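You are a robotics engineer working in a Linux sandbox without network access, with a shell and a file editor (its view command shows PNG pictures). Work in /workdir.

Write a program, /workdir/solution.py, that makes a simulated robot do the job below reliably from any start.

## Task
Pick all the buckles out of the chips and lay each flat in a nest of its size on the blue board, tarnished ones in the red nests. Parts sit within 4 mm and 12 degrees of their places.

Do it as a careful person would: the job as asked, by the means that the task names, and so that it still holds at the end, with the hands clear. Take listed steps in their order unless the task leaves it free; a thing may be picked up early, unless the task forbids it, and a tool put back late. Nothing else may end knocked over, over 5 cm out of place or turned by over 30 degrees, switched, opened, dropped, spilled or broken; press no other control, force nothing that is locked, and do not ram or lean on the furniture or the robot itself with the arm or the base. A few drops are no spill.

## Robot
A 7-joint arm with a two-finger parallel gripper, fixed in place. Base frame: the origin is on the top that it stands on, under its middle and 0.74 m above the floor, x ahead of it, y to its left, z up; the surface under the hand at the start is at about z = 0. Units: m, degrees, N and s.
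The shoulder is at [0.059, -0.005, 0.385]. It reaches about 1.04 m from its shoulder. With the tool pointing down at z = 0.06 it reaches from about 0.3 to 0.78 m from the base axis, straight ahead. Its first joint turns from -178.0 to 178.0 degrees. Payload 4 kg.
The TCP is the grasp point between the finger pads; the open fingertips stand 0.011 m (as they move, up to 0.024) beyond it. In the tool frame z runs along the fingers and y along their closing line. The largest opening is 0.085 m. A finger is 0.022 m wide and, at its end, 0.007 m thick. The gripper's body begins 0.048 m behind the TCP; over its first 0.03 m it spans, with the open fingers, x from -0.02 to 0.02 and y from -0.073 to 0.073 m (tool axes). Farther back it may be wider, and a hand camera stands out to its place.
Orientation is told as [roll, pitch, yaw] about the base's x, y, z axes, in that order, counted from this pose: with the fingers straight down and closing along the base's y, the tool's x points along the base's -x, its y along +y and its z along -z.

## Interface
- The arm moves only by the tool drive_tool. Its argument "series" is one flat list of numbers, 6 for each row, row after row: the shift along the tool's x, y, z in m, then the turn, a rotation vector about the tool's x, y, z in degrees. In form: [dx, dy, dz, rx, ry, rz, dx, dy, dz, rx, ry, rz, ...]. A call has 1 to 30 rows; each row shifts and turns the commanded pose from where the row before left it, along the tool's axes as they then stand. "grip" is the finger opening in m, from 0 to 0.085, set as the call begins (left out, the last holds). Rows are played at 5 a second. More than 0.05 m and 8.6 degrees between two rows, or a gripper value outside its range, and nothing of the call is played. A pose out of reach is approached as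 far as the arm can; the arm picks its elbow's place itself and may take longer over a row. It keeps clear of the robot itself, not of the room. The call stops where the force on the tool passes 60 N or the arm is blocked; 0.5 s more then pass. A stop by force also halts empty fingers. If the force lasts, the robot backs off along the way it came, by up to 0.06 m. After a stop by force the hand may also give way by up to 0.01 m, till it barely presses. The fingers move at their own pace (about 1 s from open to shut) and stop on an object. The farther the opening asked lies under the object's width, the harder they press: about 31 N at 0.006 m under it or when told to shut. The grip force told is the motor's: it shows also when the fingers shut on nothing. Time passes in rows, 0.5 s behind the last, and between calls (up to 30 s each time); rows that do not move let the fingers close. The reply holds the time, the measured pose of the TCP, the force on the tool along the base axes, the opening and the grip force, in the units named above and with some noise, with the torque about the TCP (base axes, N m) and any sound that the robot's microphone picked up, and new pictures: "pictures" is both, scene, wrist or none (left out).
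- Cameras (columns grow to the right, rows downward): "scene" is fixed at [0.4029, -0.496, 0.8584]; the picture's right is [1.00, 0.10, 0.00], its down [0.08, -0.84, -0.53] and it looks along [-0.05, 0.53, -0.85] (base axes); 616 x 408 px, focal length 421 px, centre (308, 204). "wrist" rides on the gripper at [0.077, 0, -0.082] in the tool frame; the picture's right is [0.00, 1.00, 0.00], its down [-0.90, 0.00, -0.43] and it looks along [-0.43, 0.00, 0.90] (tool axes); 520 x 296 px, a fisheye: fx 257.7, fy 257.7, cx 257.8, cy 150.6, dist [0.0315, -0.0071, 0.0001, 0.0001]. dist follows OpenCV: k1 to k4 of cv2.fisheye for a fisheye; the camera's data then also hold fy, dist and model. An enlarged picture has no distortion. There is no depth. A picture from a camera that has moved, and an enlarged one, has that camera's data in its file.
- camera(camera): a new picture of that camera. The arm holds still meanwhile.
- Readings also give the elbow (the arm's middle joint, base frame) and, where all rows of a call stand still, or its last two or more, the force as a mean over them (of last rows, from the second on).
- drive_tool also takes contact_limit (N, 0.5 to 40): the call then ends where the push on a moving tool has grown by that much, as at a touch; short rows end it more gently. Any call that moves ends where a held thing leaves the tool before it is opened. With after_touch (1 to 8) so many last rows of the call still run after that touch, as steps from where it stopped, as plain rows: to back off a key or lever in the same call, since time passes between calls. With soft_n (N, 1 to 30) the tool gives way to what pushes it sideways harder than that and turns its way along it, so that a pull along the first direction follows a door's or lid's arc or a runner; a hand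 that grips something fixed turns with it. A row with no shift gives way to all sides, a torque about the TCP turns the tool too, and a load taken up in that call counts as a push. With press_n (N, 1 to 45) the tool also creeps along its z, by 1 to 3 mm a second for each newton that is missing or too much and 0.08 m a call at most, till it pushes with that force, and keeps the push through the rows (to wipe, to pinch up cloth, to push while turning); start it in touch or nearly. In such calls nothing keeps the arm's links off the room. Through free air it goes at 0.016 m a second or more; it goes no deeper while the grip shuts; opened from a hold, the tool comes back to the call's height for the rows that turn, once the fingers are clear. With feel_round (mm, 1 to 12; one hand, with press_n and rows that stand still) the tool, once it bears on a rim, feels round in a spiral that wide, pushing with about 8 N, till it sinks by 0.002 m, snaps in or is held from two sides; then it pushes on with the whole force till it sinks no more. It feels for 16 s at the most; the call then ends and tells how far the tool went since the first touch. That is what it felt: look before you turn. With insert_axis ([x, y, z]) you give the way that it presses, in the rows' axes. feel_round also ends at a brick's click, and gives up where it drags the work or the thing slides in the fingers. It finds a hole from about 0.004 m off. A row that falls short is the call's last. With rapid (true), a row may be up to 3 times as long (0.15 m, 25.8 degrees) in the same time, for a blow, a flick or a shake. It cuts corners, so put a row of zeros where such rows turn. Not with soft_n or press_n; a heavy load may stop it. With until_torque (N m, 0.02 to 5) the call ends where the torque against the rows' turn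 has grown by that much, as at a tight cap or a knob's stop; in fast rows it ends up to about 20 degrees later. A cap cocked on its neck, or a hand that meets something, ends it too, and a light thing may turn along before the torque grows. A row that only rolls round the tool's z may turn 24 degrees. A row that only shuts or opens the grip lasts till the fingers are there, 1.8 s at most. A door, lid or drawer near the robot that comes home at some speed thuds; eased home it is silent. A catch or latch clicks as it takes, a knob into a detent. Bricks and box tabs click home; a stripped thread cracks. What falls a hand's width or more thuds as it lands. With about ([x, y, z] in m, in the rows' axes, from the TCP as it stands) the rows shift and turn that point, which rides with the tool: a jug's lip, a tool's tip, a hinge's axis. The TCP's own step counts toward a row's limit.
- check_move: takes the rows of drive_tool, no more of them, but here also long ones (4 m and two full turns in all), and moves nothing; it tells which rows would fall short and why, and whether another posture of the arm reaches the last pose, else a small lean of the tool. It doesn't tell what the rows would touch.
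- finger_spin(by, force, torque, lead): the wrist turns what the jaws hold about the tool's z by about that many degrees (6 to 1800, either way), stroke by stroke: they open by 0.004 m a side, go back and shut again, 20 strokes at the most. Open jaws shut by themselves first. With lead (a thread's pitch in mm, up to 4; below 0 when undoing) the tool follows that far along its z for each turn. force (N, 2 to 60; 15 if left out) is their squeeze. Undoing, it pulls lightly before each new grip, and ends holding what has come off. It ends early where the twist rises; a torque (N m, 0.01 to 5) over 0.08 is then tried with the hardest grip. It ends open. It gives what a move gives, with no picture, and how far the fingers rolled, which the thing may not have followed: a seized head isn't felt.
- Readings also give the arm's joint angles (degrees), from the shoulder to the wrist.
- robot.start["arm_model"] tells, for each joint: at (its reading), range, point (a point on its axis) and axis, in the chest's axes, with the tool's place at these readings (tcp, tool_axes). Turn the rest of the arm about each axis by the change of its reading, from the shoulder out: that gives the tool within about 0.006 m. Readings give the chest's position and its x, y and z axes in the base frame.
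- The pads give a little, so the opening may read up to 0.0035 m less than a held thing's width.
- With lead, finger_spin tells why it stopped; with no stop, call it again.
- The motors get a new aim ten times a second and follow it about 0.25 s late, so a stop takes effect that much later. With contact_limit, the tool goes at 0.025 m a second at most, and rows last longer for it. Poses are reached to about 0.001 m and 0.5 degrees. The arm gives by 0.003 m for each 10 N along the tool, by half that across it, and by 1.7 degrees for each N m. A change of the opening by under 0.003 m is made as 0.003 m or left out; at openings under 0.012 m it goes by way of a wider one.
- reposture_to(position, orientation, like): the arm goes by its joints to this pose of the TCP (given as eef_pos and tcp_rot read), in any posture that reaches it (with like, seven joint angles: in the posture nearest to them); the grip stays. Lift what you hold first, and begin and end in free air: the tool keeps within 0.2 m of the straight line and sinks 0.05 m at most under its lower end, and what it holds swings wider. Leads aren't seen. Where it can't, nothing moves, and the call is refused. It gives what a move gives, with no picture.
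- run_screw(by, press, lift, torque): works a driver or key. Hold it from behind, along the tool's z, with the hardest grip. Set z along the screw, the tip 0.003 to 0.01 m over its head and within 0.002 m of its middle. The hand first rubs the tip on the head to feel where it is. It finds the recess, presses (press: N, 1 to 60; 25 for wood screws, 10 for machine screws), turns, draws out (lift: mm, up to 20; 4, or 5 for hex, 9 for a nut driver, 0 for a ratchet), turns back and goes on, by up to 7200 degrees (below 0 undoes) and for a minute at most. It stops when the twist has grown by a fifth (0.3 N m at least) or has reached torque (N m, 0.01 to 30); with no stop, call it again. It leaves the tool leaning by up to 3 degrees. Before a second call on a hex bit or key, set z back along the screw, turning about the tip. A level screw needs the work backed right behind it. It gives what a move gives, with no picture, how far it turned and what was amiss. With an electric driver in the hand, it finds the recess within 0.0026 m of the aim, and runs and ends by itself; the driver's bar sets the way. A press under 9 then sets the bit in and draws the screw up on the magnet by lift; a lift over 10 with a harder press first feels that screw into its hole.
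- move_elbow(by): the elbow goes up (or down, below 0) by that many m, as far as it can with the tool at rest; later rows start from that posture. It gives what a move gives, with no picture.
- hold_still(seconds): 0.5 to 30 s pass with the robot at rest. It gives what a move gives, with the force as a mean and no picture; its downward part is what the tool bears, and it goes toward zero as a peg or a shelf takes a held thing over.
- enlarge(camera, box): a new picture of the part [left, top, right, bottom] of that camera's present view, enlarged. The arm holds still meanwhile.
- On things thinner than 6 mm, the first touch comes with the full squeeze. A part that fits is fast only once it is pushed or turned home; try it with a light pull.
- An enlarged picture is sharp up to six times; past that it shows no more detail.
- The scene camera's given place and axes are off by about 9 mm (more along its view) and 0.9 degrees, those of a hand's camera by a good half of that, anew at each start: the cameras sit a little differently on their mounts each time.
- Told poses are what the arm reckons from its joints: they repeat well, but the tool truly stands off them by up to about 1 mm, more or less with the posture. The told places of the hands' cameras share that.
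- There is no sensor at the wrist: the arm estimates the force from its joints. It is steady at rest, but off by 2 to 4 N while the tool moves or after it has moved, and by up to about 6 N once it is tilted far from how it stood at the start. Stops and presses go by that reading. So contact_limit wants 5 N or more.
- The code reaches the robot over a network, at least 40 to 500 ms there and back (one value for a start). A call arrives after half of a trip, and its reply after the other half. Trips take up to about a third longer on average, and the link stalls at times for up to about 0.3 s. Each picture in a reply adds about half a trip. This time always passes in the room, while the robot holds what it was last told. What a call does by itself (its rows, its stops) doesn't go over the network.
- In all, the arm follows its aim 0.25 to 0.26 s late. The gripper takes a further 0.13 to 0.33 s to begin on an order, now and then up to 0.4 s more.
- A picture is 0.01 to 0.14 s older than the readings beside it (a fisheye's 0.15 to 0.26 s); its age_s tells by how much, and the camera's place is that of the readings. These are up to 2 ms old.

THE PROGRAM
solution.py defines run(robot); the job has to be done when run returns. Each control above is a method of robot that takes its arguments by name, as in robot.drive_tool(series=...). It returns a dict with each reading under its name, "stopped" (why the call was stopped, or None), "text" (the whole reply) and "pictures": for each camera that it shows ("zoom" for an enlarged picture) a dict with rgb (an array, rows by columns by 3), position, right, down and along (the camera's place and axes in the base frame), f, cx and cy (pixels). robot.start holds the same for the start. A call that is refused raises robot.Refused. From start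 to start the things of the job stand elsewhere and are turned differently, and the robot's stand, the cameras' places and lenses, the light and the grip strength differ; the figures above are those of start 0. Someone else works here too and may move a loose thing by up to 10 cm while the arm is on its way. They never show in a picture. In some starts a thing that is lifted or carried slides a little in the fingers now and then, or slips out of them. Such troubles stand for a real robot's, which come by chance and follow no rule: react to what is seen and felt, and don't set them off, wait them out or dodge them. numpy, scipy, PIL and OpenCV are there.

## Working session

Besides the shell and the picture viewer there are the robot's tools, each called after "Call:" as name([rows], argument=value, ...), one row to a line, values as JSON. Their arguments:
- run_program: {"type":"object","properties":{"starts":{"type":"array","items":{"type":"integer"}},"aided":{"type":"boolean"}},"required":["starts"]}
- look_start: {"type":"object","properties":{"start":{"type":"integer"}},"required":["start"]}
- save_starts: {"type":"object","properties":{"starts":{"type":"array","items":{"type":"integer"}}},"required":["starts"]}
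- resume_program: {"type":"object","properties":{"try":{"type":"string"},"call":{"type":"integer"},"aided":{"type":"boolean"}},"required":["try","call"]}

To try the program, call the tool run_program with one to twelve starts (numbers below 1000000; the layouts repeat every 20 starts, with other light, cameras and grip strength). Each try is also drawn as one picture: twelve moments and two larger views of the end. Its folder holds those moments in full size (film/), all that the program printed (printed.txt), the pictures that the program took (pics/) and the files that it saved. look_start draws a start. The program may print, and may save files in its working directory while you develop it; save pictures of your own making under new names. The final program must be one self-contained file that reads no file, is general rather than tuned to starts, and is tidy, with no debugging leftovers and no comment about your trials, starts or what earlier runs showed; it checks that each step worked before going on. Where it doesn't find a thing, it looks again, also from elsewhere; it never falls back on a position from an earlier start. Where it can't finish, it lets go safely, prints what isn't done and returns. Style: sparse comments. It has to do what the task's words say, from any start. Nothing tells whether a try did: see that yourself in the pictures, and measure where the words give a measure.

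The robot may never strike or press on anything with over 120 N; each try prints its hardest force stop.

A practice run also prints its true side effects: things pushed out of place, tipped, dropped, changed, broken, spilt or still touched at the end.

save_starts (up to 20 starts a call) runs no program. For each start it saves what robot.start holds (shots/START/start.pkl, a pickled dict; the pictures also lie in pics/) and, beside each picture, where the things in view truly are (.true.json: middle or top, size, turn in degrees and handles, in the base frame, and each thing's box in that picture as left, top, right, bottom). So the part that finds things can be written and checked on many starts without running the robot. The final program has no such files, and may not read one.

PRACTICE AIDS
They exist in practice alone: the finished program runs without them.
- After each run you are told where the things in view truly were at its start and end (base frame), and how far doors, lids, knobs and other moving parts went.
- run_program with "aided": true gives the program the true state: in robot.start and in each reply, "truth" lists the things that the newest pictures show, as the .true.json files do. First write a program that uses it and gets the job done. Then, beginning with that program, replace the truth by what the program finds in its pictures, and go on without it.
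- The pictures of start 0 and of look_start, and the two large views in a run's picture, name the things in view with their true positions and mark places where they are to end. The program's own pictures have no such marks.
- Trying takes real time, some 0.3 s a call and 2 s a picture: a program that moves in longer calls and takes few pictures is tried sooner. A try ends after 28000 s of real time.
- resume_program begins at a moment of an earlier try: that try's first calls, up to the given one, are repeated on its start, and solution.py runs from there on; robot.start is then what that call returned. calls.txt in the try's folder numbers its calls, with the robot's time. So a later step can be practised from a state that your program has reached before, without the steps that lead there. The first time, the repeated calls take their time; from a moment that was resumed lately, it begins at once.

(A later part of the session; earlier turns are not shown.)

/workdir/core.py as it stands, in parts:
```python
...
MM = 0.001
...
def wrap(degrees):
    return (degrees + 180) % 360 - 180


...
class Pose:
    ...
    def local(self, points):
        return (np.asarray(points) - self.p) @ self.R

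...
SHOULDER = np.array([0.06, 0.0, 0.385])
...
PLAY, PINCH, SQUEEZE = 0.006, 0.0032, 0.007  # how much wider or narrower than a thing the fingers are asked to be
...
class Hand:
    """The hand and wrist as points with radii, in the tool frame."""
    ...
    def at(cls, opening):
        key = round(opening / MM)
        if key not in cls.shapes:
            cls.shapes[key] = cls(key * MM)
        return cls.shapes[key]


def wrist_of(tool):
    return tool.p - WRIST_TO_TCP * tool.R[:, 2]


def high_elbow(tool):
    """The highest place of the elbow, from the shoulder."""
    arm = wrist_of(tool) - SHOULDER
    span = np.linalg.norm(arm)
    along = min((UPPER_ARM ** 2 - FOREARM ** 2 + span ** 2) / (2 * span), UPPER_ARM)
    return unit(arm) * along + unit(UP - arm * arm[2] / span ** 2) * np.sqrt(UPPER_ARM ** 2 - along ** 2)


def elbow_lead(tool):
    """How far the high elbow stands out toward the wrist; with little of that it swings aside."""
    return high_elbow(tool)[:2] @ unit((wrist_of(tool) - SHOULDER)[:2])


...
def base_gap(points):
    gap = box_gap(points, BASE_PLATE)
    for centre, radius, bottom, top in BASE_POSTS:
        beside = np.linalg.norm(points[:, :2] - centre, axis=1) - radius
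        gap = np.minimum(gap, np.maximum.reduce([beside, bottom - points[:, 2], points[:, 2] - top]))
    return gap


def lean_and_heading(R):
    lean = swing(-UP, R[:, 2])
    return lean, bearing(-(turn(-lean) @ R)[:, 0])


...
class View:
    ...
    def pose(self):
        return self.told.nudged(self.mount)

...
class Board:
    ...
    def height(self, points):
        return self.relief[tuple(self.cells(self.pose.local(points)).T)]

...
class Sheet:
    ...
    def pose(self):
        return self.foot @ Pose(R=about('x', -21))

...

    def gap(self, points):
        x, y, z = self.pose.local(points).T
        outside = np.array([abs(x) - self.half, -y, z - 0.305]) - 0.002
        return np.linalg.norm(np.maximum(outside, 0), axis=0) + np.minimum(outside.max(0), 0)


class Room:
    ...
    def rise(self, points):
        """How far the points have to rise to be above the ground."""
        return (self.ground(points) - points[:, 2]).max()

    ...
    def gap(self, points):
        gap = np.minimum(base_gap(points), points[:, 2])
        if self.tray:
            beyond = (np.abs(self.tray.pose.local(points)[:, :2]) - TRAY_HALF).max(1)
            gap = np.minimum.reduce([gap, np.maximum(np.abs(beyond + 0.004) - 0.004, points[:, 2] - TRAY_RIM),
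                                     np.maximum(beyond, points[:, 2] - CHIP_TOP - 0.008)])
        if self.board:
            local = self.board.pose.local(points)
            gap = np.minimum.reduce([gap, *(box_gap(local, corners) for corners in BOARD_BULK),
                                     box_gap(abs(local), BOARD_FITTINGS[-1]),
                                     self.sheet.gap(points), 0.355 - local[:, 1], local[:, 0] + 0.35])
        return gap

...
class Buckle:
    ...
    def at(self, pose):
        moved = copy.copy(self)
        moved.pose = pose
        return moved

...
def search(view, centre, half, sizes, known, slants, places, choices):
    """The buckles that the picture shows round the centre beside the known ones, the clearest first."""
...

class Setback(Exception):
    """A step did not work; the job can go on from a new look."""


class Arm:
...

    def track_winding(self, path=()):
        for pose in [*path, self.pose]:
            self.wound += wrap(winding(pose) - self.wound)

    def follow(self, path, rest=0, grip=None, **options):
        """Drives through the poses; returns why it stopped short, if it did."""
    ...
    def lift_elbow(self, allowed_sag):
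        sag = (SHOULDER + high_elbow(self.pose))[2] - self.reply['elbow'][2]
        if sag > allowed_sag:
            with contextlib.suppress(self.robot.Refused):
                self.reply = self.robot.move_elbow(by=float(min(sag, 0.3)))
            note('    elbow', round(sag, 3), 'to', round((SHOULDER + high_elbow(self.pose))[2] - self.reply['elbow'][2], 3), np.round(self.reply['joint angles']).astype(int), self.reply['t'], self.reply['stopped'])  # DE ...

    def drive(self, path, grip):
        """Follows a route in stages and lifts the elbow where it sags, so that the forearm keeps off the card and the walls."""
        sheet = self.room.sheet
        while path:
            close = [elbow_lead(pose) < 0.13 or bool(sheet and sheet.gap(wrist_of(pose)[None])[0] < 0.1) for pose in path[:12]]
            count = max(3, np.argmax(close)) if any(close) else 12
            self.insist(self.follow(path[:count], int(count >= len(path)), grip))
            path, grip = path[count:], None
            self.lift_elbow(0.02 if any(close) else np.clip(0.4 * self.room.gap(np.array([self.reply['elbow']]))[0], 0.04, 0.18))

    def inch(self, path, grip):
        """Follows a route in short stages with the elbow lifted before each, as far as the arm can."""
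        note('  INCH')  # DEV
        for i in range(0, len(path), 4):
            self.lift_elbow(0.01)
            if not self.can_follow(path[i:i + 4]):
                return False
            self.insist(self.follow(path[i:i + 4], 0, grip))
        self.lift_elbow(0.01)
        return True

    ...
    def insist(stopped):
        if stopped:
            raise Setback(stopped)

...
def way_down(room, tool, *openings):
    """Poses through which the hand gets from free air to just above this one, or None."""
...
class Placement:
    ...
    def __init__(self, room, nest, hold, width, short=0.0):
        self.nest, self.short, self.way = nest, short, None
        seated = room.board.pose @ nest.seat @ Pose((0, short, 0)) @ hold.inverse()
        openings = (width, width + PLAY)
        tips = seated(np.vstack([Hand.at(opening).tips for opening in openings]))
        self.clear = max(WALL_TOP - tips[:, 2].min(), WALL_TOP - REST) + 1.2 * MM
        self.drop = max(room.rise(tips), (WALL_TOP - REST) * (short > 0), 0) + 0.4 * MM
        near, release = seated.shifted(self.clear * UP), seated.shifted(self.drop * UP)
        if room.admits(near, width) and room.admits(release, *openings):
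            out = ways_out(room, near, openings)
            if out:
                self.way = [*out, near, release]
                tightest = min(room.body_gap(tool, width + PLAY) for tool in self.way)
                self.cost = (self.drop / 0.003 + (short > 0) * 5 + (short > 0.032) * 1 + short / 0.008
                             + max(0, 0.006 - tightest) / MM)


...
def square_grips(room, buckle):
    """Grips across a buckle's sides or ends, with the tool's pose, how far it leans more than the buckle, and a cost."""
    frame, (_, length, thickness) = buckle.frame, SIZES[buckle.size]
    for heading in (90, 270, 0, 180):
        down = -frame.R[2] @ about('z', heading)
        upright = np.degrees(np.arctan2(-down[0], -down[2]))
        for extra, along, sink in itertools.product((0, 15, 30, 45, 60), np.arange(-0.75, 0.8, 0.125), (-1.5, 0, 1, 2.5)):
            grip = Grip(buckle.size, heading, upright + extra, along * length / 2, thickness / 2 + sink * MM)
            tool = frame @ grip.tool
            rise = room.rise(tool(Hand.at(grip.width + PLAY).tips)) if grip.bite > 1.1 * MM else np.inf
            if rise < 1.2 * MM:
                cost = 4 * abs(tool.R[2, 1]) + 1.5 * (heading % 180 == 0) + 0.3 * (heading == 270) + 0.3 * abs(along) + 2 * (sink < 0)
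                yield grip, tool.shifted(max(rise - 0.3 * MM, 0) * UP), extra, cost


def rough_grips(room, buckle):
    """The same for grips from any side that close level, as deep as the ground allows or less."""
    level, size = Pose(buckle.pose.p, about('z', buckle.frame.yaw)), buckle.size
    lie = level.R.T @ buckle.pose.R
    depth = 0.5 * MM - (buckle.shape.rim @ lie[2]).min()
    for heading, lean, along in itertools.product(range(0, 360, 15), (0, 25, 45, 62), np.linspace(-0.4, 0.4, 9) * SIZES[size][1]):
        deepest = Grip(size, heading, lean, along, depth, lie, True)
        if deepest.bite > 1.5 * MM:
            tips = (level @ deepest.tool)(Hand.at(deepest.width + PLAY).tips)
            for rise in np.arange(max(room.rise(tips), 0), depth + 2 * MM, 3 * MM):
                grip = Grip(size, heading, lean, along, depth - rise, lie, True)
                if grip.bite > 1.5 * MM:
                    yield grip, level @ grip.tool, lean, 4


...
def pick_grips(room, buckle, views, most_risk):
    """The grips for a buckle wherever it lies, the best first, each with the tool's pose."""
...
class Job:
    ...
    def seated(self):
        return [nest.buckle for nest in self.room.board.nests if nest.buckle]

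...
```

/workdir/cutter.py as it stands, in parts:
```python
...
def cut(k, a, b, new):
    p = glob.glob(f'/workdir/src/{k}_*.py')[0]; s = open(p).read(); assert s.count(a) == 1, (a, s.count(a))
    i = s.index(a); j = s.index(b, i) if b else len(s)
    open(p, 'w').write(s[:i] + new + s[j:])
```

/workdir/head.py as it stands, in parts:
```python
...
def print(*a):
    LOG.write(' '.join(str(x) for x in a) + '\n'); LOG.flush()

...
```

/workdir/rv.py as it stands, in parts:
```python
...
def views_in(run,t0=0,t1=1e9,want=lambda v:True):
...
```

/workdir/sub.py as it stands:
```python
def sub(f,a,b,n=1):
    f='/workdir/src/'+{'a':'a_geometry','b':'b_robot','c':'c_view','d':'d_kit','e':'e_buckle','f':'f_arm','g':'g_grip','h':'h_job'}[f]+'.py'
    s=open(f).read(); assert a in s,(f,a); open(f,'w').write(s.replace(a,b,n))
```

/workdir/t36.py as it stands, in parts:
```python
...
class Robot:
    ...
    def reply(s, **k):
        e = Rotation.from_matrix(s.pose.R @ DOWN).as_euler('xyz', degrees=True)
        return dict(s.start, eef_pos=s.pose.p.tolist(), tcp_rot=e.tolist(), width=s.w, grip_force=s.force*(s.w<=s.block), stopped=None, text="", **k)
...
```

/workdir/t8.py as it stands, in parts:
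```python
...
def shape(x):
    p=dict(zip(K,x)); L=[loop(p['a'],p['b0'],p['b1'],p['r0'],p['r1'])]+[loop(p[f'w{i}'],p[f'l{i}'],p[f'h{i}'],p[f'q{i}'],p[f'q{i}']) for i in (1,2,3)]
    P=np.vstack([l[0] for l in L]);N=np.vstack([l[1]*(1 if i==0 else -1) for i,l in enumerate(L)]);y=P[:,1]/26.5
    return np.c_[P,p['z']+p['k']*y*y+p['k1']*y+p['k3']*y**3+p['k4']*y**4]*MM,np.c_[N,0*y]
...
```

```bash
cd /workdir; cp -r src src_026b; python3 hs.py 026_start302 2900 3700 | cut -c1-260 | head -30; cat rv.py | head -40; cat t53.py
```

```text
2925 smal [188 198 20] t0 s.95 c.00 T-
2929 tarn [329 93 6] t1 s.43 c.32 T- drag -8 2 0 
2968 tarn [325 94 6] t0 s.36 c.31 T- R(165,0,b2.7) 42/36 h14.5 0N 
2996 tarn [324 94 8] t1 s.35 c.34 T- drag -15 -26 0 
3039 tarn [314 72 7] t0 s.20 c.24 T- G(90,15,b3.5) 35/28 h2.6 1N 
3079 tarn [316 73 7] t2 s.41 c.30 T- R(135,0,b3.3) 33/38 h2.7 5N 
3119 smal [-1 314 22] t10 s.95 c.00 T- R(165,0,b3.2) 39/36 h-0.5 19N 
3142 smal [-1 315 22] t10 s.93 c.00 T- R(345,0,b3.4) 42/36 h3.2 2N 
3163 smal [0 314 22] t11 s.96 c.00 T- R(150,0,b3.1) 40/38 h0.2 12N 
3184 smal [1 314 22] t10 s.96 c.00 T- push -31 55 0 
3207 smal [-17 342 17] t44 s0.25 c.00 T-
3237 smal [0 316 22] t29 s.68 c.00 T- R(165,0,b6.2) 39/36 h-0.2 19N 
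3257 smal [0 314 22] t9 s.94 c.00 T- R(345,0,b3.9) 39/36 h0.3 19N 
3277 smal [0 314 22] t10 s.96 c.00 T- R(150,0,b3.8) 40/38 h0.3 15N 
3299 smal [0 314 22] t9 s.96 c.00 T- R(165,0,b3.8) 39/36 h-0.2 15N 
3316 smal [0 314 22] t9 s.96 c.00 T- drag -16 58 0 
3335 smal [-29 355 22] t65 s0.22 c.00 T-
3349 smal [0 314 22] t11 s.95 c.00 T- R(165,0,b3.3) 39/36 h0.4 15N 
3370 smal [0 314 22] t11 s.94 c.00 T- R(345,0,b3.3) 38/36 h-0.0 16N 
3391 smal [0 314 22] t12 s.96 c.00 T- R(150,0,b2.7) 40/38 h0.5 18N 
3410 smal [0 314 22] t12 s.95 c.00 T- R(165,0,b3.4) 39/36 h-0.6 19N 
3429 smal [0 314 22] t11 s.95 c.00 T- push -55 31 0 
3456 smal [-30 323 20] t8 s0.11 c.00 T-
3475 smal [1 314 22] t10 s.95 c.00 T- R(345,0,b3.1) 38/36 h-0.9 7N 
3498 smal [0 313 22] t10 s.95 c.00 T- R(345,0,b3.1) 37/36 h-0.2 19N stopped in row 3: the  LOST
3529 smal [0 314 22] t11 s.96 c.00 T- R(165,0,b3.8) 39/36 h0.3 19N 
3555 smal [0 314 22] t10 s.94 c.00 T- R(345,0,b3.5) 39/36 h0.3 19N 
3577 smal [0 314 22] t11 s.96 c.00 T- R(150,0,b3.2) 40/38 h0.6 16N 
3600 smal [0 314 22] t10 s.96 c.00 T- R(165,0,b3.4) 39/36 h0.3 19N 
3621 smal [0 314 22] t10 s.96 c.00 T- push -45 45 0 
"""views of a run, rebuilt from its pictures and log"""
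import json,glob,re
from data import *
num=lambda s:[float(x) for x in re.findall(r'-?\d+\.?\d*(?:e-?\d+)?',s)]
def room_in(run):
    L=open(f'runs/{run}/log.txt').read().splitlines(); g=lambda k:num([l for l in L if k in l][-1].split(k)[1])
    r=Room(); b=g('board at'); r.board=Board(Pose(b[:3],about('z',b[3]))); t=g('tray aligned'); r.tray=Tray(Pose(t[:3],about('z',t[3])))
    s=g(' sheet '); r.sheet=Sheet(r.board); r.sheet.half=0.212; r.sheet.foot=r.board.pose@Pose(s[:3],about('z',s[3]))
    c=g('calibrated'); return r,np.r_[np.array(c[:3])*MM,np.radians(c[3:6])],L
def views_in(run,t0=0,t1=1e9,want=lambda v:True):
    r,mount,L=room_in(run); T=[]
    for l in L:
        if '    at [' in l:
            n=num(l.split(' at ')[1]); T.append((int(l.split()[0]),Pose(n[:3],Rotation.from_euler('xyz',n[3:6],degrees=True).as_matrix()@DOWN),num(l.split(' w ')[1])[0]))
    C=np.array([t[1](CAMERA.p) for t in T]); at=0; gains=None
    W=[]
    for f in sorted(glob.glob(f'runs/{run}/pics/*_wrist.json'))[1:4]:
        p=json.load(open(f)); p['rgb']=cv2.imread(f[:-4]+'png')[:,:,::-1]; W.append(View(p))
    gains=r.tray.gains(W)
    for f in sorted(glob.glob(f'runs/{run}/pics/*_zoom.json'),key=lambda f:int(f.split('/')[-1].split('_')[0])):
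        p=json.load(open(f)); d=np.linalg.norm(C[at:]-p['position'],axis=1); k=np.nonzero(d<0.002)[0]
        if not len(k): continue
        at+=k[0]
        if not t0<=T[at][0]<=t1: continue
        p['rgb']=cv2.imread(f[:-4]+'png')[:,:,::-1]; v=View(p,T[at][1],T[at][2],mount,gains); v.t=T[at][0]; v.name=f.split('/')[-1][:-5]
        if want(v): yield r,v
def aim(v,z): e=v.pose.p; a=v.pose.R@np.r_[(v.size/2-v.centre)/v.f,1]; return e+a*(z-e[2])/a[2]
from rv import *
import sys
run=sys.argv[1]; p=np.array([float(x) for x in sys.argv[2].split(',')])*MM; t0,t1=int(sys.argv[3]),int(sys.argv[4]); half=float(sys.argv[5]) if len(sys.argv)>5 else 0.04
ims=[]
for r,v in views_in(run,t0,t1):
    px=v.project(p[None])[0]
    if not v.inside(px,20): continue
    h=v.f*half/np.linalg.norm(p-v.pose.p)
    im=cv2.warpAffine(np.clip(v.rgb,0,255).astype(np.uint8),np.array([[150/h,0,150-px[0]*150/h],[0,150/h,150-px[1]*150/h]]),(300,300),flags=cv2.INTER_CUBIC)[...,::-1].copy()
    cv2.putText(im,f'{v.name} t{v.t}',(2,12),0,0.45,(0,255,255),1); ims.append(im)
ims=ims[:: max(1,len(ims)//12+(len(ims)%12>0))][:12]
while len(ims)%4: ims.append(ims[0]*0)
cv2.imwrite('v/a.png',np.vstack([np.hstack(ims[i:i+4]) for i in range(0,len(ims),4)]))
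```

```bash
cd /workdir; cat src/e_buckle.py
```

```text
# ---------------------------------------------------------------- buckles

# Outline and slots of the large buckle in mm: half width, ends along y, corner radii. The tab is at +y.
CONTOURS = [(22.3, -26.5, 26.5, 8.1, 13.7), (15.2, 6.1, 11.15, 2.2, 2.2),
            (16.3, -4.3, 1.1, 2.2, 2.2), (16.2, -21.3, -9.3, 3.2, 3.2)]
METAL_CONTRAST = 0.035
MAP_STEP = 0.7 * MM
CHIP_TOPS = [(0.015, (0.0052, 0.0056)), (0.0195, (0.0073, 0.0078))]
FORESHORTENINGS = [(1, 1), (0.87, 4), (0.74, 6), (0.6, 9), (0.47, 12)]
FLIPPED = Pose(R=about('y', 180))


class Shape:
    """The edges of a buckle, which is a slightly arched plate."""

    def __init__(self, size):
        loops = [rounded(*contour, 1.8) for contour in CONTOURS]
        flat = np.vstack([points for points, _ in loops])
        normals = np.vstack([n * (1 if i == 0 else -1) for i, (_, n) in enumerate(loops)])
        along = flat[:, 1] / 26.5
        self.scale = SIZES[size][0] / 45
        self.upper = np.c_[flat, 2.4 - 2.0 * along ** 2 - 0.63 * along ** 4] * self.scale
        self.lower = self.upper - 2.7 * self.scale * UP
        self.normals = np.c_[normals, np.zeros(len(flat))]
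        self.tangents = np.cross(UP, self.normals)
        self.outer = np.arange(len(flat)) < len(loops[0][0])
        self.metal = self.upper - 1.6 * self.scale * self.normals
        self.rim = np.vstack([self.upper[self.outer], self.lower[self.outer]])


SHAPES = {size: Shape(size) for size in SIZES}


class Buckle:
    def __init__(self, size, pose):
        self.size, self.pose, self.shape = size, pose, SHAPES[size]
        self.score, self.covered, self.tarnish = 0.0, 0.0, 0.0
        self.tries, self.misses, self.shoves, self.guesses = 0, 0, 0, []
        self.clean = False  # known to be face up and free of chips

    def exposed(self, view):
        """Which edge points the picture could show, and which of them are not under a chip."""
        metal = self.pose(self.shape.metal)
        shown = view.shows(metal) & view.shows(self.pose(self.shape.upper))
        return shown, shown & (view.sample(view.colour('chip'), view.project(metal)) < 0.5)

    def faces(self, view):
        shape = self.shape
        return (shape.upper, shape.lower) if self.pose.local(view.pose.p)[2] > 0 else (shape.lower, shape.upper)

    def edges(self, view):
        near, far = self.faces(view)
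        free = self.exposed(view)[1]
        wall = free & ((unit(self.pose.local(view.pose.p) - far) * self.shape.normals).sum(1) > 0.25)
        return np.vstack([near[free], far[wall]]), np.vstack([self.shape.tangents[free], self.shape.tangents[wall]])

    def fit(self, views, reaches, shift=0.003, depth=0.003, tilt=0.2):
        edges = [(view, view.pose, *self.edges(view)) for view in views]

        def moved(x):
            return Pose(self.pose.p + x[:3], turn(x[3:]) @ self.pose.R)

        def model(x):
            pose = moved(x)
            return [(view, camera, pose(points), tangents @ pose.R.T) for view, camera, points, tangents in edges]

        self.pose = moved(fit_edges(model, np.zeros(6), [shift, shift, depth, tilt, tilt, 0.15],
                                    np.array(reaches) * MM, METAL_CONTRAST))
        return self.judge(views)

    def judge(self, views):
        """Scores the pose from below 0 to about 1 by the edges that the pictures show at it."""
        scores, covered, tarnish = [], [], []
        for view in views:
            shown, free = self.exposed(view)
            tangents = self.shape.tangents[free] @ self.pose.R.T
            near, far = (edge_support(view, self.pose(face[free]), tangents, METAL_CONTRAST) for face in self.faces(view))
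            wall = (unit(self.pose.local(view.pose.p)) * self.shape.normals[free]).sum(1) > 0
            support = np.where(wall, np.maximum(near, (near + 2 * far) / 3), near)
            scores.append((1.4 * (support - 0.3).sum() - 0.08 * (shown & ~free).sum()) / max(shown.sum(), 0.7 * len(shown)))
            covered.append(1 - free.sum() / max(shown.sum(), 1))
            tarnish.append(view.sample(view.colour('tarnish'), view.project(self.pose(self.shape.metal[free]))).mean()
                         if free.any() else 0)
        self.score, self.covered, self.tarnish = np.mean(scores), np.mean(covered), np.mean(tarnish)
        return self

    def at(self, pose):
        moved = copy.copy(self)
        moved.pose = pose
        return moved

    def refit(self, views, **spread):
        return self.at(self.pose).fit(views, (1.5, 1.0, 0.8), **spread).fit(views, (0.6, 0.5, 0.4), **spread)

    def expect(self, seat, short, farthest):
        """Notes that the buckle should lie so far short of the seat, and may lie anywhere up to the farthest."""
        self.pose, self.misses = seat @ resting(short), 0
        self.guesses = [seat @ resting(s) for s in np.arange(-0.002, farthest + 0.007, 0.002)]

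    def by_guesses(self, views):
        """The fits that keep to the height and tilt of a guess, which a slanted look could not tell."""
        fits = [(guess, self.at(guess).refit(views, depth=0.0003, tilt=0.03)) for guess in self.guesses]
        return [fit for guess, fit in fits if abs(guess.local(fit.pose.p)[1]) < 1.6 * MM and abs(fit.pose.p[2] - guess.p[2]) < MM]

    def laid_flat(self, views):
        """The fits of this buckle lying flat on the table, with either side up."""
        eye, height = views[-1].pose.p, SIZES[self.size][2] / 2
        level = Pose(eye + (self.pose.p - eye) * (eye[2] - height) / (eye[2] - self.pose.p[2]), about('z', self.frame.yaw))
        return [self.at(pose).refit(views, depth=0.0002, tilt=0.01) for pose in (level, level @ FLIPPED)]

    def is_one_of(self, others, view):
        """Whether this is one of the other buckles, taken for nearer to the eye or farther."""
        eye = view.pose.p
        return any(np.linalg.norm(np.cross(other.pose.p - eye, unit(self.pose.p - eye))) < 0.004
                   and abs(self.pose.R[:, 1] @ other.pose.R[:, 1]) > 0.95 for other in others)

    @property
    def outline(self):
        return self.pose(self.shape.rim)

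    @property
    def hook(self):
        """The middle of the wide slot."""
        return self.pose((0, np.mean(CONTOURS[-1][1:3]) * self.shape.scale, 0))

    @property
    def laden(self):
        return self.covered > 0.03

    @property
    def steep(self):
        return self.frame.tilt > 35

    @property
    def face_up(self):
        return self.pose.R[2, 2] > 0

    @property
    def frame(self):
        """The pose with z on the side that is up."""
        return self.pose if self.face_up else self.pose @ FLIPPED

    @property
    def kind(self):
        return 'tarnished' if self.size == 'small' and self.tarnish > 0.055 else self.size

    def __repr__(self):  # DEV
        return f'<{self.kind} {(self.pose.p / MM).round(1)} yaw {self.pose.yaw:.1f} tilt {self.pose.tilt:.1f} s {self.score:.2f} c {self.covered:.2f} b {self.tarnish:.2f}>'  # DEV


def direction_field(view, grid):
    """The picture's edges on the grid, as strength times the cosine and sine of twice their direction."""
    pixels = view.project(grid)
    blur = max(0.5, 0.35 * np.linalg.norm(pixels[1, 0] - pixels[0, 0]))
    image = view.sample(cv2.GaussianBlur(np.log(view.rgb + 20), (0, 0), blur), pixels)
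    gy, gx = np.gradient(image, axis=(0, 1))
    field = np.dstack([(gx * gx - gy * gy).mean(2), 2 * (gx * gy).mean(2)])
    energy = (gx * gx + gy * gy).mean(2)
    field /= (energy + 0.15 * cv2.GaussianBlur(energy, (0, 0), 2) + 0.05 ** 2)[..., None]
    return (field * view.shows(grid.reshape(-1, 3)).reshape(*grid.shape[:2], 1)).astype(np.float32)


def flat_tops(view, centre, half):
    """Rows of x, y, z and a weight on the round tops of upright chips, which a finger cannot push aside."""
    step, rows = 0.4 * MM, []
    x, y, _ = np.moveaxis(floor_grid((0, 0), 0.009, step, 0), -1, 0)
    distance, twice = np.hypot(x, y), 2 * np.arctan2(y, x)
    for height, radii in CHIP_TOPS:
        grid = floor_grid(centre, half, step, height)
        field, cover = direction_field(view, grid), 0
        for radius in radii:
            ring = np.exp(-0.5 * ((distance - radius) / (0.35 * MM)) ** 2)
            score = sum(cv2.filter2D(field[..., i], -1, ring * wave(twice) / ring.sum()) for i, wave in enumerate((np.cos, np.sin)))
            cover = np.maximum(cover, cv2.dilate(np.clip((score - 0.38) / 0.3, 0, 1) ** 2, (distance < radius).astype(np.uint8)))
        rows.append(np.dstack([grid, cover])[::4, ::4].reshape(-1, 4))
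    return np.vstack([part[part[:, 3] > 0.05] for part in rows])


def templates(size, slants):
    """Maps from a buckle's plane to the grid, for all turns and so many steps of foreshortening."""
    squeezes = [(factor, 180 * i / count) for factor, count in FORESHORTENINGS[:slants + 1] for i in range(count)]
    for (factor, direction), yaw in itertools.product(squeezes, range(0, 360, 6 if size == 'small' else 5)):
        along = about('z', direction)[:2, 0]
        yield (np.eye(2) - (1 - factor) * np.outer(along, along)) @ about('z', yaw)[:2, :2]


def poses_for(shape, mapping, centre, eye):
    """The level pose for a plain turn, else the two tilted ones that look like the mapping from the eye."""
    u, factors, vt = np.linalg.svd(mapping)
    level = np.eye(3)
    level[:2, :2] = u @ vt
    if factors[1] > 0.99:
        return [Pose(centre - shape.scale * UP, level)]
    sight, axis = unit(eye - centre), np.r_[u[:, 0], 0]
    facing = turn(swing(UP, sight))
    slant = np.arccos(np.clip(factors[1] * np.sqrt(1 - (sight[:2] @ u[:, 1]) ** 2), 0, 1))
    return [Pose(centre - shape.scale * UP, facing @ turn(axis * s * slant) @ level) for s in (-1, 1)]


def search(view, centre, half, sizes, known, slants, places, choices):
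    """The buckles that the picture shows round the centre beside the known ones, the clearest first."""
    grid = floor_grid(centre, half + 0.036, MAP_STEP, centre[2])
    count, side = len(grid), fft.next_fast_len(len(grid), True)
    coloured = view.sample(np.maximum(view.colour('chip'), view.colour('board') * (slants < 3)), view.project(grid))
    field = direction_field(view, grid) * (1 - cv2.erode(coloured, np.ones((3, 3))))[..., None]
    spectrum = fft.rfft2(cv2.GaussianBlur(field, (0, 0), 0.7).transpose(2, 0, 1), (side, side))
    margin = int(0.036 / MAP_STEP)
    inner = (slice(margin, count - margin),) * 2
    proposals = []
    for size in sizes:
        shape, mappings = SHAPES[size], list(templates(size, max(slants, 2 * (size == 'small'))))
        best, which = np.full((2, count - 2 * margin, count - 2 * margin), -1.0), np.zeros((2, *grid[inner].shape[:2]), int)
        for index, mapping in enumerate(mappings):
            tangents = unit(shape.tangents[:, :2] @ mapping.T)
            column, row = np.round(-shape.upper[:, :2] @ mapping.T / MAP_STEP).astype(int).T
            stamp = np.zeros((2, side, side), np.float32)
            stamp[:, row, column] = tangents[:, 1] ** 2 - tangents[:, 0] ** 2, -2 * tangents[:, 0] * tangents[:, 1]
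            score = fft.irfft2((spectrum * fft.rfft2(stamp)).sum(0), (side, side))[inner] / len(tangents)
            layer = int(np.linalg.det(mapping) < 0.99)
            which[layer][score > best[layer]] = index
            np.maximum(best[layer], score, out=best[layer])
        for scores, indices in zip(best, which):
            for row, column in zip(*np.nonzero((scores == cv2.dilate(scores, np.ones((5, 5)))) & (scores > 0.09))):
                proposals.append((scores[row, column] * (shape.scale / MM) ** 0.5, size,
                                  mappings[indices[row, column]], grid[inner][row, column]))
    proposals.sort(key=lambda proposal: -proposal[0])
    found, tried = [], []
    for _, size, mapping, place in proposals:
        if len(tried) >= places * choices:
            break
        if (sum(apart(place, other) < 0.012 for other in tried) >= choices or any(apart(place, b.pose.p) < 0.006 for b in known)
                or any(b.score > 0.55 and apart(place, b.pose.p) < 0.6 * SIZES[b.size][1] for b in found)):
            continue
        tried.append(place)
        for pose in poses_for(SHAPES[size], mapping, place, view.pose.p):
            buckle = Buckle(size, pose).fit([view], (1.3, 1.0, 0.8), depth=0.002).fit([view], (0.7, 0.5), depth=0.002)
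            found += [buckle] * (not buckle.is_one_of(known, view))
    return distinct(found)


def find_held(view, expected):
    """The buckle in the fingers, which may have slid and swung between the pads."""
    points, tangents = (part[::2] for part in (expected.shape.upper, expected.shape.tangents))
    shifts = np.array([(x, 0, z) for x in range(-8, 9) for z in range(-6, 9, 2)]) * MM @ view.tool.R.T
    seen = expected.exposed(view)[0][::2]
    proposals = []
    for pitch in range(-35, 36, 7):
        pose = Pose(expected.pose.p, turn(view.tool.R[:, 1] * np.radians(pitch)) @ expected.pose.R)
        _, normals = view.outline(pose(points[seen]), tangents[seen] @ pose.R.T)
        strength = view.edge_strength(view.project(pose(points[seen]) + shifts[:, None]), normals)
        support = (strength ** 2 / (strength ** 2 + METAL_CONTRAST ** 2)).sum(1)
        proposals += [(support[i], pose.shifted(shifts[i])) for i in np.argsort(support)[-2:]]
    poses = [expected.pose] + [pose for _, pose in sorted(proposals, key=lambda proposal: -proposal[0])[:4]]
    return max((expected.at(pose).refit([view], depth=0.002) for pose in poses), key=lambda buckle: buckle.score)


class Stray:
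    """A chip, or a buckle on its edge, on the table or board; the pose's x runs along it."""

    def __init__(self, blob, coloured):
        R = min((about('z', yaw) for yaw in range(0, 180, 3)), key=lambda R: np.ptp(blob @ R[:, 1]))
        low, high = (blob @ R).min(0), (blob @ R).max(0)
        self.pose, (self.length, self.width, _) = Pose(R @ (low + high) / 2, R), high - low
        self.outline = self.pose(box_points(np.outer((-0.5, 0.5), (self.length, self.width, 0.008)), 0.004))
        self.hook, self.coloured = self.pose.p, coloured > 0.3
        self.is_chip = self.coloured or self.length < 0.026

    def __repr__(self):  # DEV
        return f'<stray {(self.pose.p / MM).round()} {self.length / MM:.0f}x{self.width / MM:.0f} chip {self.is_chip}>'  # DEV


def strays(view, room, centre, half, buckles):
    """What lies on the table or board round the centre beside these buckles."""
    grid = floor_grid(centre, half, MM, 0.004 + SEAT * (room.board.height(centre[None])[0] > 0))
    points, pixels, eye, board = grid.reshape(-1, 3), view.project(grid), view.pose.p, room.board.pose
    on_table = eye + (points - eye) * eye[2] / (eye[2] - points[0, 2])
    redness, blueness, blue, chip, value, saturation = (
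        view.sample(view.colour(name), pixels).ravel() for name in ('redness', 'blueness', 'blue', 'chip', 'value', 'saturation'))

    def behind(pose, *boxes):
        return hidden(pose.local(eye), pose.local(on_table), boxes)

    over_board = behind(board, box(*np.outer(BOARD_HALF + 0.002, (-1, 1)), (0, BOARD_TOP + 0.002)))
    amid_board = behind(board, box(*np.outer(BOARD_HALF - 0.004, (-1, 1)), (BOARD_TOP - MM, BOARD_TOP)))
    known = ((base_gap(points) < 0.008) | behind(Pose(), BASE_PLATE + [[-0.004], [0.004]]) | behind(board, *BOARD_FITTINGS)
             | behind(room.tray.pose, box(*np.outer(TRAY_HALF + 0.004, (-1, 1)), (0, TRAY_RIM + MM)))
             | behind(room.sheet.pose, box((-0.225, 0.225), (-0.012, 0.1), (-0.02, 0.33))))
    for buckle in buckles:
        if apart(buckle.pose.p, centre) < 1.5 * half + 0.04:
            known |= behind(buckle.pose, np.outer((-0.5, 0.5), SIZES[buckle.size] + 0.005)) & (over_board | (chip < 0.5))
    shown = view.shows(points)
    table = shown & ~known & ~over_board
    green = abs(redness - (np.median(redness[table]) if table.sum() > 500 else np.inf) + 0.05) < 0.11
    blue = blue > 0.3
    blue &= ~amid_board | (blueness > 0.55 * np.median(np.r_[blueness[blue], 0]))
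    plain = ((green & ~amid_board) | (value < 0.2) | (over_board & blue)) & (chip < 0.5)
    for nest in room.board.nests:
        if nest.red:
            plain |= (saturation > 0.3) & behind(board @ Pose(nest.place), box(*np.outer(nest.half + 0.002, (-1, 1)), (0, OVER_WALL)))
    odd = (~known & ~(plain & shown)).reshape(grid.shape[:2]).astype(np.uint8)
    odd = cv2.morphologyEx(cv2.morphologyEx(odd, cv2.MORPH_OPEN, np.ones((2, 2))), cv2.MORPH_CLOSE, np.ones((3, 3)))
    count, labels = cv2.connectedComponents(np.pad(odd, 1, constant_values=1))
    blobs = [labels[1:-1, 1:-1].ravel() == label for label in range(2, count)]
    things = [Stray(points[blob], chip[blob].mean()) for blob in blobs if blob.sum() > 25 and shown[blob].all()]
    return [thing for thing in things if thing.length < 0.075 and thing.width > 1.5 * MM]


def distinct(buckles):
    kept = []
    for buckle in sorted(buckles, key=lambda b: -b.score):
        if all(apart(buckle.pose.p, k.pose.p) > 0.35 * (SIZES[k.size][0] + SIZES[buckle.size][0]) for k in kept):
            kept.append(buckle)
    return kept
```

```bash
cd /workdir; python3 t53.py 026_start302 0,314,22 3110 3300 0.05; cp v/a.png v/b.png; python3 t53.py 026_start302 315,72,8 2900 5000 0.035; python3 hs.py 026_start302 1500 2930 | cut -c1-200 | tail -32
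```

```text
1563 smal [0 314 22] t8 s.96 c.00 T- push -45 45 0 
1598 smal [-3 316 24] t13 s.95 c.00 T- G(270,29,b2.8) 21/28 h1.2 1N 
1636 smal [382 200 17] t2 s.74 c.00 T- G(90,-2,b3.6) 28/28 h0.2 18N shed set
1708 smal [281 -221 2] t0 s.92 c.00 T- ok G(90,35,b2.5) 28/28 h-0.2 38N place
1778 smal [50 264 20] t0 s.95 c.00 T-
1784 smal [440 144 17] t0 s.77 c.00 T- G(90,-0,b3.5) 28/28 h-0.5 19N shed LOST
1871 smal [456 44 18] t0 s.88 c.00 T- G(90,0,b3.5) 28/28 h0.7 17N shed set
1941 smal [358 -243 2] t0 s.90 c.00 T- ok G(90,35,b2.5) 28/28 h-0.1 38N LOST
1995 smal [272 -133 2] t179 s.91 c.00 T- ok G(90,62,b2.3) 28/28 h0.4 37N set
2050 smal [341 -264 2] t0 s.89 c.00 T- ok G(90,35,b2.5) 28/28 h0.1 38N LOST
2093 smal [320 -228 2] t0 s.91 c.00 T- ok G(90,50,b2.5) 28/28 h0.2 38N place
2165 smal [35 351 20] t0 s.91 c.00 T-
2169 smal [408 -5 18] t3 s.79 c.00 T- G(90,15,b3.5) 28/28 h-0.7 18N shed set
2224 smal [330 -270 2] t0 s.91 c.00 T- ok G(90,35,b2.5) 28/28 h0.6 38N place
2284 smal [87 300 20] t0 s.95 c.00 T-
2288 smal [550 33 17] t0 s.82 c.00 T- G(90,14,b3.8) 28/28 h-1.0 19N shed set
2360 smal [281 -220 2] t0 s.88 c.00 T- ok G(90,35,b2.5) 28/28 h0.0 38N place
2430 smal [138 249 20] t0 s.95 c.00 T-
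2444 smal [371 52 15] t29 s.50 c.12 T- G(90,22,b1.4) 24/28 h0.0 0N 
2497 smal [435 164 17] t17 s0.16 c.48 T-
2507 smal [446 -163 5] t56 s0.07 c.33 T-
2525 tarn [500 78 18] t1 s.65 c.00 T- G(90,1,b3.5) 28/28 h-0.1 19N shed set
2592 tarn [330 -271 2] t0 s.69 c.00 T- ok G(90,50,b2.2) 28/28 h0.4 38N place
2643 tarn [150 159 24] t11 s.89 c.00 T- str INCH G(90,33,b4.1) 28/28 h0.2 38N set
2709 tarn [231 -171 2] t0 s.69 c.00 T- ok G(90,50,b2.2) 28/28 h0.1 39N place
2775 tarn [152 161 20] t0 s.83 c.00 T-
2779 tarn [330 93 7] t1 s.42 c.29 T- G(270,29,b3.9) 34/28 h4.4 1N 
2815 tarn [325 100 6] t2 s.14 c.18 T-
2825 smal [371 50 15] t30 s.44 c.12 T- R(210,0,b5.4) 38/38 h1.6 19N shed set
2877 smal [279 -224 2] t0 s.88 c.00 T- ok G(90,35,b2.5) 28/28 h0.6 39N place
2925 smal [188 198 20] t0 s.95 c.00 T-
2929 tarn 
```

View /workdir/v/b.png

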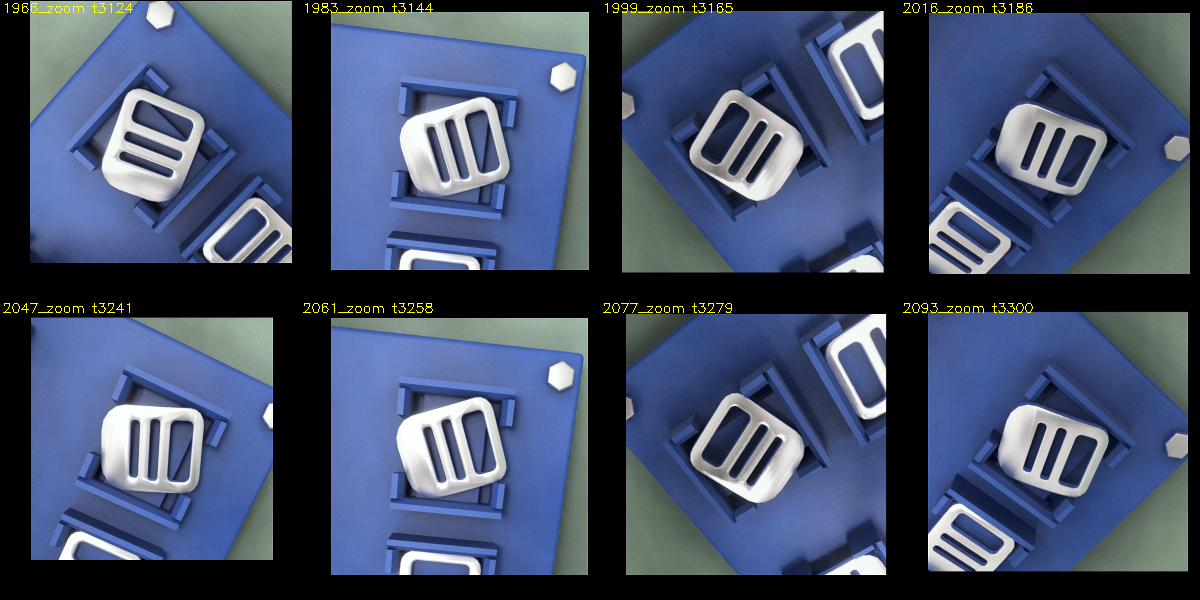

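View /workdir/v/a.png

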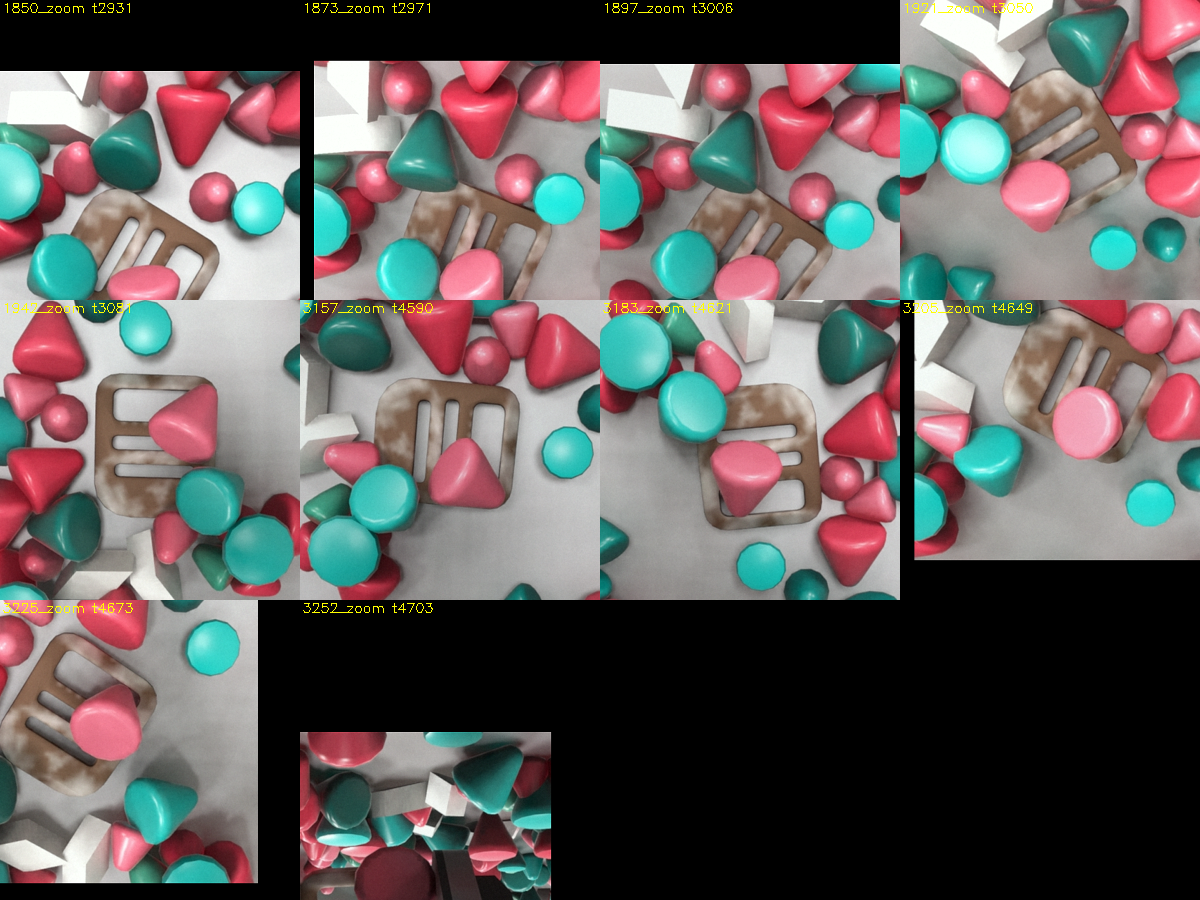

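```bash
cd /workdir; cat > e1.py <<'EOF'
from cutter import *
# grips: the ground under the fingers while they close
sub('b', '''def wrist_of(tool):''', '''def swept_tips(width):
    """The fingertips while they close on a thing of that width."""
    return np.vstack([Hand.at(width + PLAY).tips, Hand.at(width).tips])


def wrist_of(tool):''')
sub('g', "rise = room.rise(tool(Hand.at(grip.width + PLAY).tips)) if grip.bite", "rise = room.rise(tool(swept_tips(grip.width))) if grip.bite")
sub('g', "tips = (level @ deepest.tool)(Hand.at(deepest.width + PLAY).tips)", "tips = (level @ deepest.tool)(swept_tips(deepest.width))")
sub('g', "tips = seated(np.vstack([Hand.at(opening).tips for opening in openings]))", "tips = seated(swept_tips(width))")
# elbow and wall
sub('d', '''    def gap(self, points):
        gap = np.minimum(base_gap(points), points[:, 2])''', '''    def wall_gap(self, points):
        """The distance from the wall beyond the board's left end."""
        return self.board.pose.local(points)[..., 0] + 0.35 if self.board else np.ones(np.shape(points)[:-1])

    def gap(self, points):
        gap = np.minimum(base_gap(points), points[:, 2])''')
sub('d', "0.355 - local[:, 1], local[:, 0] + 0.35])", "0.355 - local[:, 1], self.wall_gap(points)])")
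cut('f', '    def drive(self, path, grip):', '    def inch(self', '''    def drive(self, path, grip):
        """Follows a route in stages and lifts the elbow where it sags, so that the forearm keeps off the card and the wall."""
        room = self.room
        while path:
            stage, before = path[:12], self.elbow_room
            gaps = room.wall_gap(SHOULDER + np.array([high_elbow(pose) for pose in [self.pose, *stage]]))
            clear = before + gaps[1:] - gaps[0] - ELBOW_SWING * np.arange(1, len(gaps)) > ELBOW_ROOM
            close = [elbow_lead(pose) < 0.13 or bool(room.sheet and room.sheet.gap(wrist_of(pose)[None])[0] < 0.1) for pose in stage]
            count = min(max(3, np.argmax([*close, True])), max(2, np.argmin([*clear, False])))
            self.insist(self.follow(path[:count], int(count >= len(path)), grip))
            path, grip = path[count:], None
            allowed_sag = 0.02 if any(close) else np.clip(0.4 * room.gap(np.array([self.reply['elbow']]))[0], 0.04, 0.18)
            self.lift_elbow(min(allowed_sag, max(0.02, 0.35 * (self.elbow_room - 0.15))))
            if path and self.elbow_room < min(ELBOW_ROOM, before - 0.003):
                raise Setback('the elbow comes too near the wall')

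''')
sub('f', '''    def track_winding(self''', '''    @property
    def elbow_room(self):
        return float(self.room.wall_gap(np.array(self.reply['elbow'])))

    def track_winding(self''')
sub('f', '''class Setback(Exception):''', '''ELBOW_ROOM, ELBOW_SWING = 0.1, 0.028  # what the elbow's middle keeps from the wall, and how far it may swing in a row


class Setback(Exception):''')
EOF
cat cutter.py; python3 e1.py; python3 build.py core; grep -n -A12 "^ *3119\b" runs/026_start302/log.txt | cut -c1-170 | grep -v "    at" ; grep -n "seen <small \[ *-\?[01]\.[0-9]* *31" runs/026_start302/log.txt | head -5 | cut -c1-200
```

```text
from sub import sub
import glob
def cut(k, a, b, new):
    p = glob.glob(f'/workdir/src/{k}_*.py')[0]; s = open(p).read(); assert s.count(a) == 1, (a, s.count(a))
    i = s.index(a); j = s.index(b, i) if b else len(s)
    open(p, 'w').write(s[:i] + new + s[j:])
1823:3119 HANDLE <small [ -2.9 316.   24.3] yaw -111.4 tilt 13.9 s 0.95 c 0.00 b -0.00> open 2
1826-3126   seen <small [ -0.6 314.5  22.2] yaw -112.9 tilt 10.3 s 0.95 c 0.00 b -0.01>  0.95 
1827-3126   by nest [-108.  -94.] [-0.5  0.   1.7] -67.7 10.3 
1828-3127   option 4.3 risk 0.0 of 37
1830-3130   grip <grip ROUGH h 165 lean 0 along 0.0 sink 4.0 bite 3.2 span 8.4> for None
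1831-3132   again <small [ -0.4 314.8  22.2] yaw -112.8 tilt 10.8 s 0.94 c 0.00 b -0.02>
858:1456   seen <small [ -0.  313.9  23. ] yaw -114.0 tilt 9.4 s 0.94 c 0.00 b -0.01>  0.94 
879:1489   seen <small [ -0.2 314.   23. ] yaw -113.9 tilt 8.8 s 0.94 c 0.00 b -0.00>  0.94 
900:1519   seen <small [ -0.1 313.9  22.7] yaw -114.1 tilt 9.4 s 0.95 c 0.00 b -0.00>  0.95 
920:1545   seen <small [ -0.1 314.3  22.7] yaw -114.0 tilt 8.1 s 0.96 c 0.00 b 0.00>  0.96 
937:1567   seen <small [  0.1 314.2  22.5] yaw -114.0 tilt 8.1 s 0.96 c 0.00 b 0.00>  0.96 
```

```bash
cd /workdir; cat > t75.py <<'EOF'
from rv import *
vs=list(views_in('026_start302',3120,3128)); r,v=vs[0]
p=np.array([-0.6,314.5,22.2])*MM
b=search(v,p,0.018,['small'],[],2,3,3)[0]; print(b, r.board.pose.local(b.pose.p))
n=0
for g,tool in pick_grips(r,b,[v],np.inf):
    w=way_down(r,tool,g.width+PLAY)
    print(g,'width',round(g.width/MM,1),'way',bool(w),'head vs board',round(wrap(lean_and_heading(tool.R)[1]-r.board.pose.yaw)),'low',round(tool(Hand.at(g.width).tips)[:,2].min()/MM,1)); n+=1
    if n>12: break
EOF
python3 t75.py; python3 hs.py 026_start302 1100 1570 | cut -c1-200
```

```text
<small [ -0.6 314.5  22.1] yaw -112.9 tilt 10.2 s 0.95 c 0.00 b -0.01> [-0.10797458 -0.09339791  0.02213857]
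  option 9.6 risk 0.0 of 4
<grip ROUGH h 165 lean 45 along 0.0 sink 4.0 bite 1.9 span 1.1> width 36.2 way True head vs board 97 low 18.1
  option 9.8 risk 0.0 of 4
<grip ROUGH h 150 lean 45 along 0.0 sink 4.0 bite 1.5 span 1.7> width 37.7 way True head vs board 82 low 18.1
1110 smal [131 181 22] t24 s.78 c.04 T- INCH G(90,68,b3.4) 28/28 h1.4 38N shed set
1168 smal [332 -269 2] t0 s.91 c.00 T- ok G(90,35,b2.5) 28/28 h0.0 38N LOST
1213 smal [256 -117 2] t180 s.89 c.00 T- ok G(270,62,b2.3) 28/28 h0.4 36N set
1269 smal [365 -261 2] t179 s.34 c.00 T-
1287 smal [366 -264 2] t179 s.89 c.00 T- ok G(90,62,b2.3) 28/28 h-0.6 38N set
1345 smal [278 -231 2] t0 s.91 c.00 T- ok INCH INCH G(270,0,b3.5) 28/28 h-0.0 39N place LOST
1419 smal [0 314 23] t9 s.94 c.00 T- str R(165,0,b3.7) 39/36 h-0.1 18N 
1485 smal [0 314 23] t8 s.94 c.00 T- R(345,0,b3.6) 39/36 h0.1 19N 
1514 smal [0 314 23] t9 s.95 c.00 T- R(150,0,b4.2) 40/38 h0.6 15N 
1540 smal [0 314 23] t8 s.96 c.00 T- R(165,0,b3.5) 39/36 h0.3 15N 
1563 smal [0 314 22] t8 s.96 c.00 T- push -45 45 0
```

```bash
cd /workdir; cat > e2.py <<'EOF'
from cutter import *
sub('g', "    depth = 0.5 * MM - (buckle.shape.rim @ lie[2]).min()\n", "    depth = (3.5 if room.board.height(level.p[None])[0] else 0.5) * MM - (buckle.shape.rim @ lie[2]).min()\n")
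EOF
python3 e2.py; python3 build.py core; python3 t75.py; python3 hs.py 026_start309 2300 5200 | cut -c1-170 | tail -75 | head -42
```

```text
<small [ -0.6 314.5  22.1] yaw -112.9 tilt 10.2 s 0.95 c 0.00 b -0.01> [-0.10797458 -0.09339791  0.02213857]
  option 9.3 risk 0.0 of 4
<grip ROUGH h 165 lean 45 along 0.0 sink 4.1 bite 2.0 span 1.7> width 36.2 way True head vs board 97 low 18.0
  option 9.4 risk 0.0 of 4
<grip ROUGH h 150 lean 45 along 0.0 sink 4.2 bite 1.6 span 2.8> width 37.7 way True head vs board 82 low 18.0
3321 CLEAR [ 227 -235 4] 11x5 chip True
3328 tarn [345 -294 2] t1 s.65 c.03 T- S1 unclean
3374 CLEAR [ 344 -312 4] 14x10 chip True str S1 up w2.4 0.7
3406 CLEAR [ 341 -308 4] 12x5 chip True S1 up w5.5 0.2
3434 CLEAR [ 342 -307 4] 11x10 chip True S1 up w3.3 0.5
3467 CLEAR [ 294 -264 4] 13x10 chip True S1 S2 up w2.4 0.1
3506 CLEAR [ 325 -292 4] 18x4 chip True S2 S2 up w3.5 0.8
3544 CLEAR [ 325 -291 4] 20x5 chip True S1
3555 CLEAR [ 322 -290 4] 40x17 chip False S1 up w1.5 0.7
3584 tarn [326 -291 3] t1 s.57 c.03 T- S1 unclean G(90,50,b4.3) 28/28 h0.5 12N shed set
3652 tarn [220 -226 3] t1 s.59 c.05 T- S1 unclean
3690 CLEAR [ 226 -240 4] 12x11 chip True
3694 tarn [219 -227 2] t1 s.67 c.05 T- S1 unclean G(90,50,b4.2) 28/28 h0.4 12N shed set
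3747 CLEAR [ 225 -240 4] 12x11 chip True
3751 tarn [297 -246 2] t1 s.63 c.02 T- S1 unclean G(90,51,b4.2) 28/28 h0.4 12N shed set
3832 tarn [218 -226 2] t1 s.67 c.05 T- str S1 unclean
3848 CLEAR [ 226 -239 4] 11x11 chip True
3853 tarn [219 -226 3] t1 s.63 c.04 T- S1 unclean G(90,50,b4.2) 28/28 h0.4 14N shed set
3906 CLEAR [ 225 -239 4] 11x11 chip True
3910 tarn [395 -344 3] t0 s.58 c.04 T- S1 unclean
3950 CLEAR [ 391 -362 4] 14x10 chip True S1 up w5.3 1.2
3979 CLEAR [ 393 -359 4] 11x9 chip True
3982 tarn [394 -343 2] t2 s.53 c.03 T- S1 unclean
4001 CLEAR [ 389 -361 4] 14x10 chip True S1 up w4.8 0.4
4028 CLEAR [ 391 -358 4] 11x9 chip True
4032 tarn [393 -342 3] t2 s.52 c.03 T- S1 unclean G(90,50,b4.2) 28/28 h0.4 12N shed set
4099 CLEAR [ 386 -359 4] 14x10 chip True
4103 tarn [220 -226 2] t1 s.61 c.05 T- S1 unclean
4128 CLEAR [ 226 -240 4] 12x11 chip True
4133 tarn [220 -226 2] t1 s.68 c.03 T- S1 unclean
4144 CLEAR [ 227 -241 4] 14x11 chip True S1 INCH up w5.3 0.7
4192 CLEAR [ 230 -238 4] 11x10 chip True str
4213 tarn [217 -226 3] t0 s.62 c.03 T- S1 unclean G(90,51,b4.2) 28/28 h0.4 14N shed set
4278 CLEAR [ 222 -242 4] 13x10 chip True str
4298 tarn [396 -344 3] t1 s.63 c.03 T- S1 unclean
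4320 CLEAR [ 394 -363 4] 14x10 chip True
4324 tarn [396 -344 2] t1 s.61 c.02 T- S1 unclean
4366 CLEAR [ 392 -362 4] 14x10 chip True S1 up w4.8 0.2
4395 CLEAR [ 394 -359 4] 11x9 chip True
4399 tarn [394 -343 3] t0 s.47 c.03 T- S1 unclean G(90,51,b4.2) 28/28 h0.4 12N shed set
4467 CLEAR [ 387 -360 4] 14x10 chip True
4471 tarn [220 -226 2] t1 s.60 c.05 T- S1 unclean
```

```bash
cd /workdir; python3 t53.py 026_start309 219,-230,3 3650 4200 0.035
```

```text
(no output)
```

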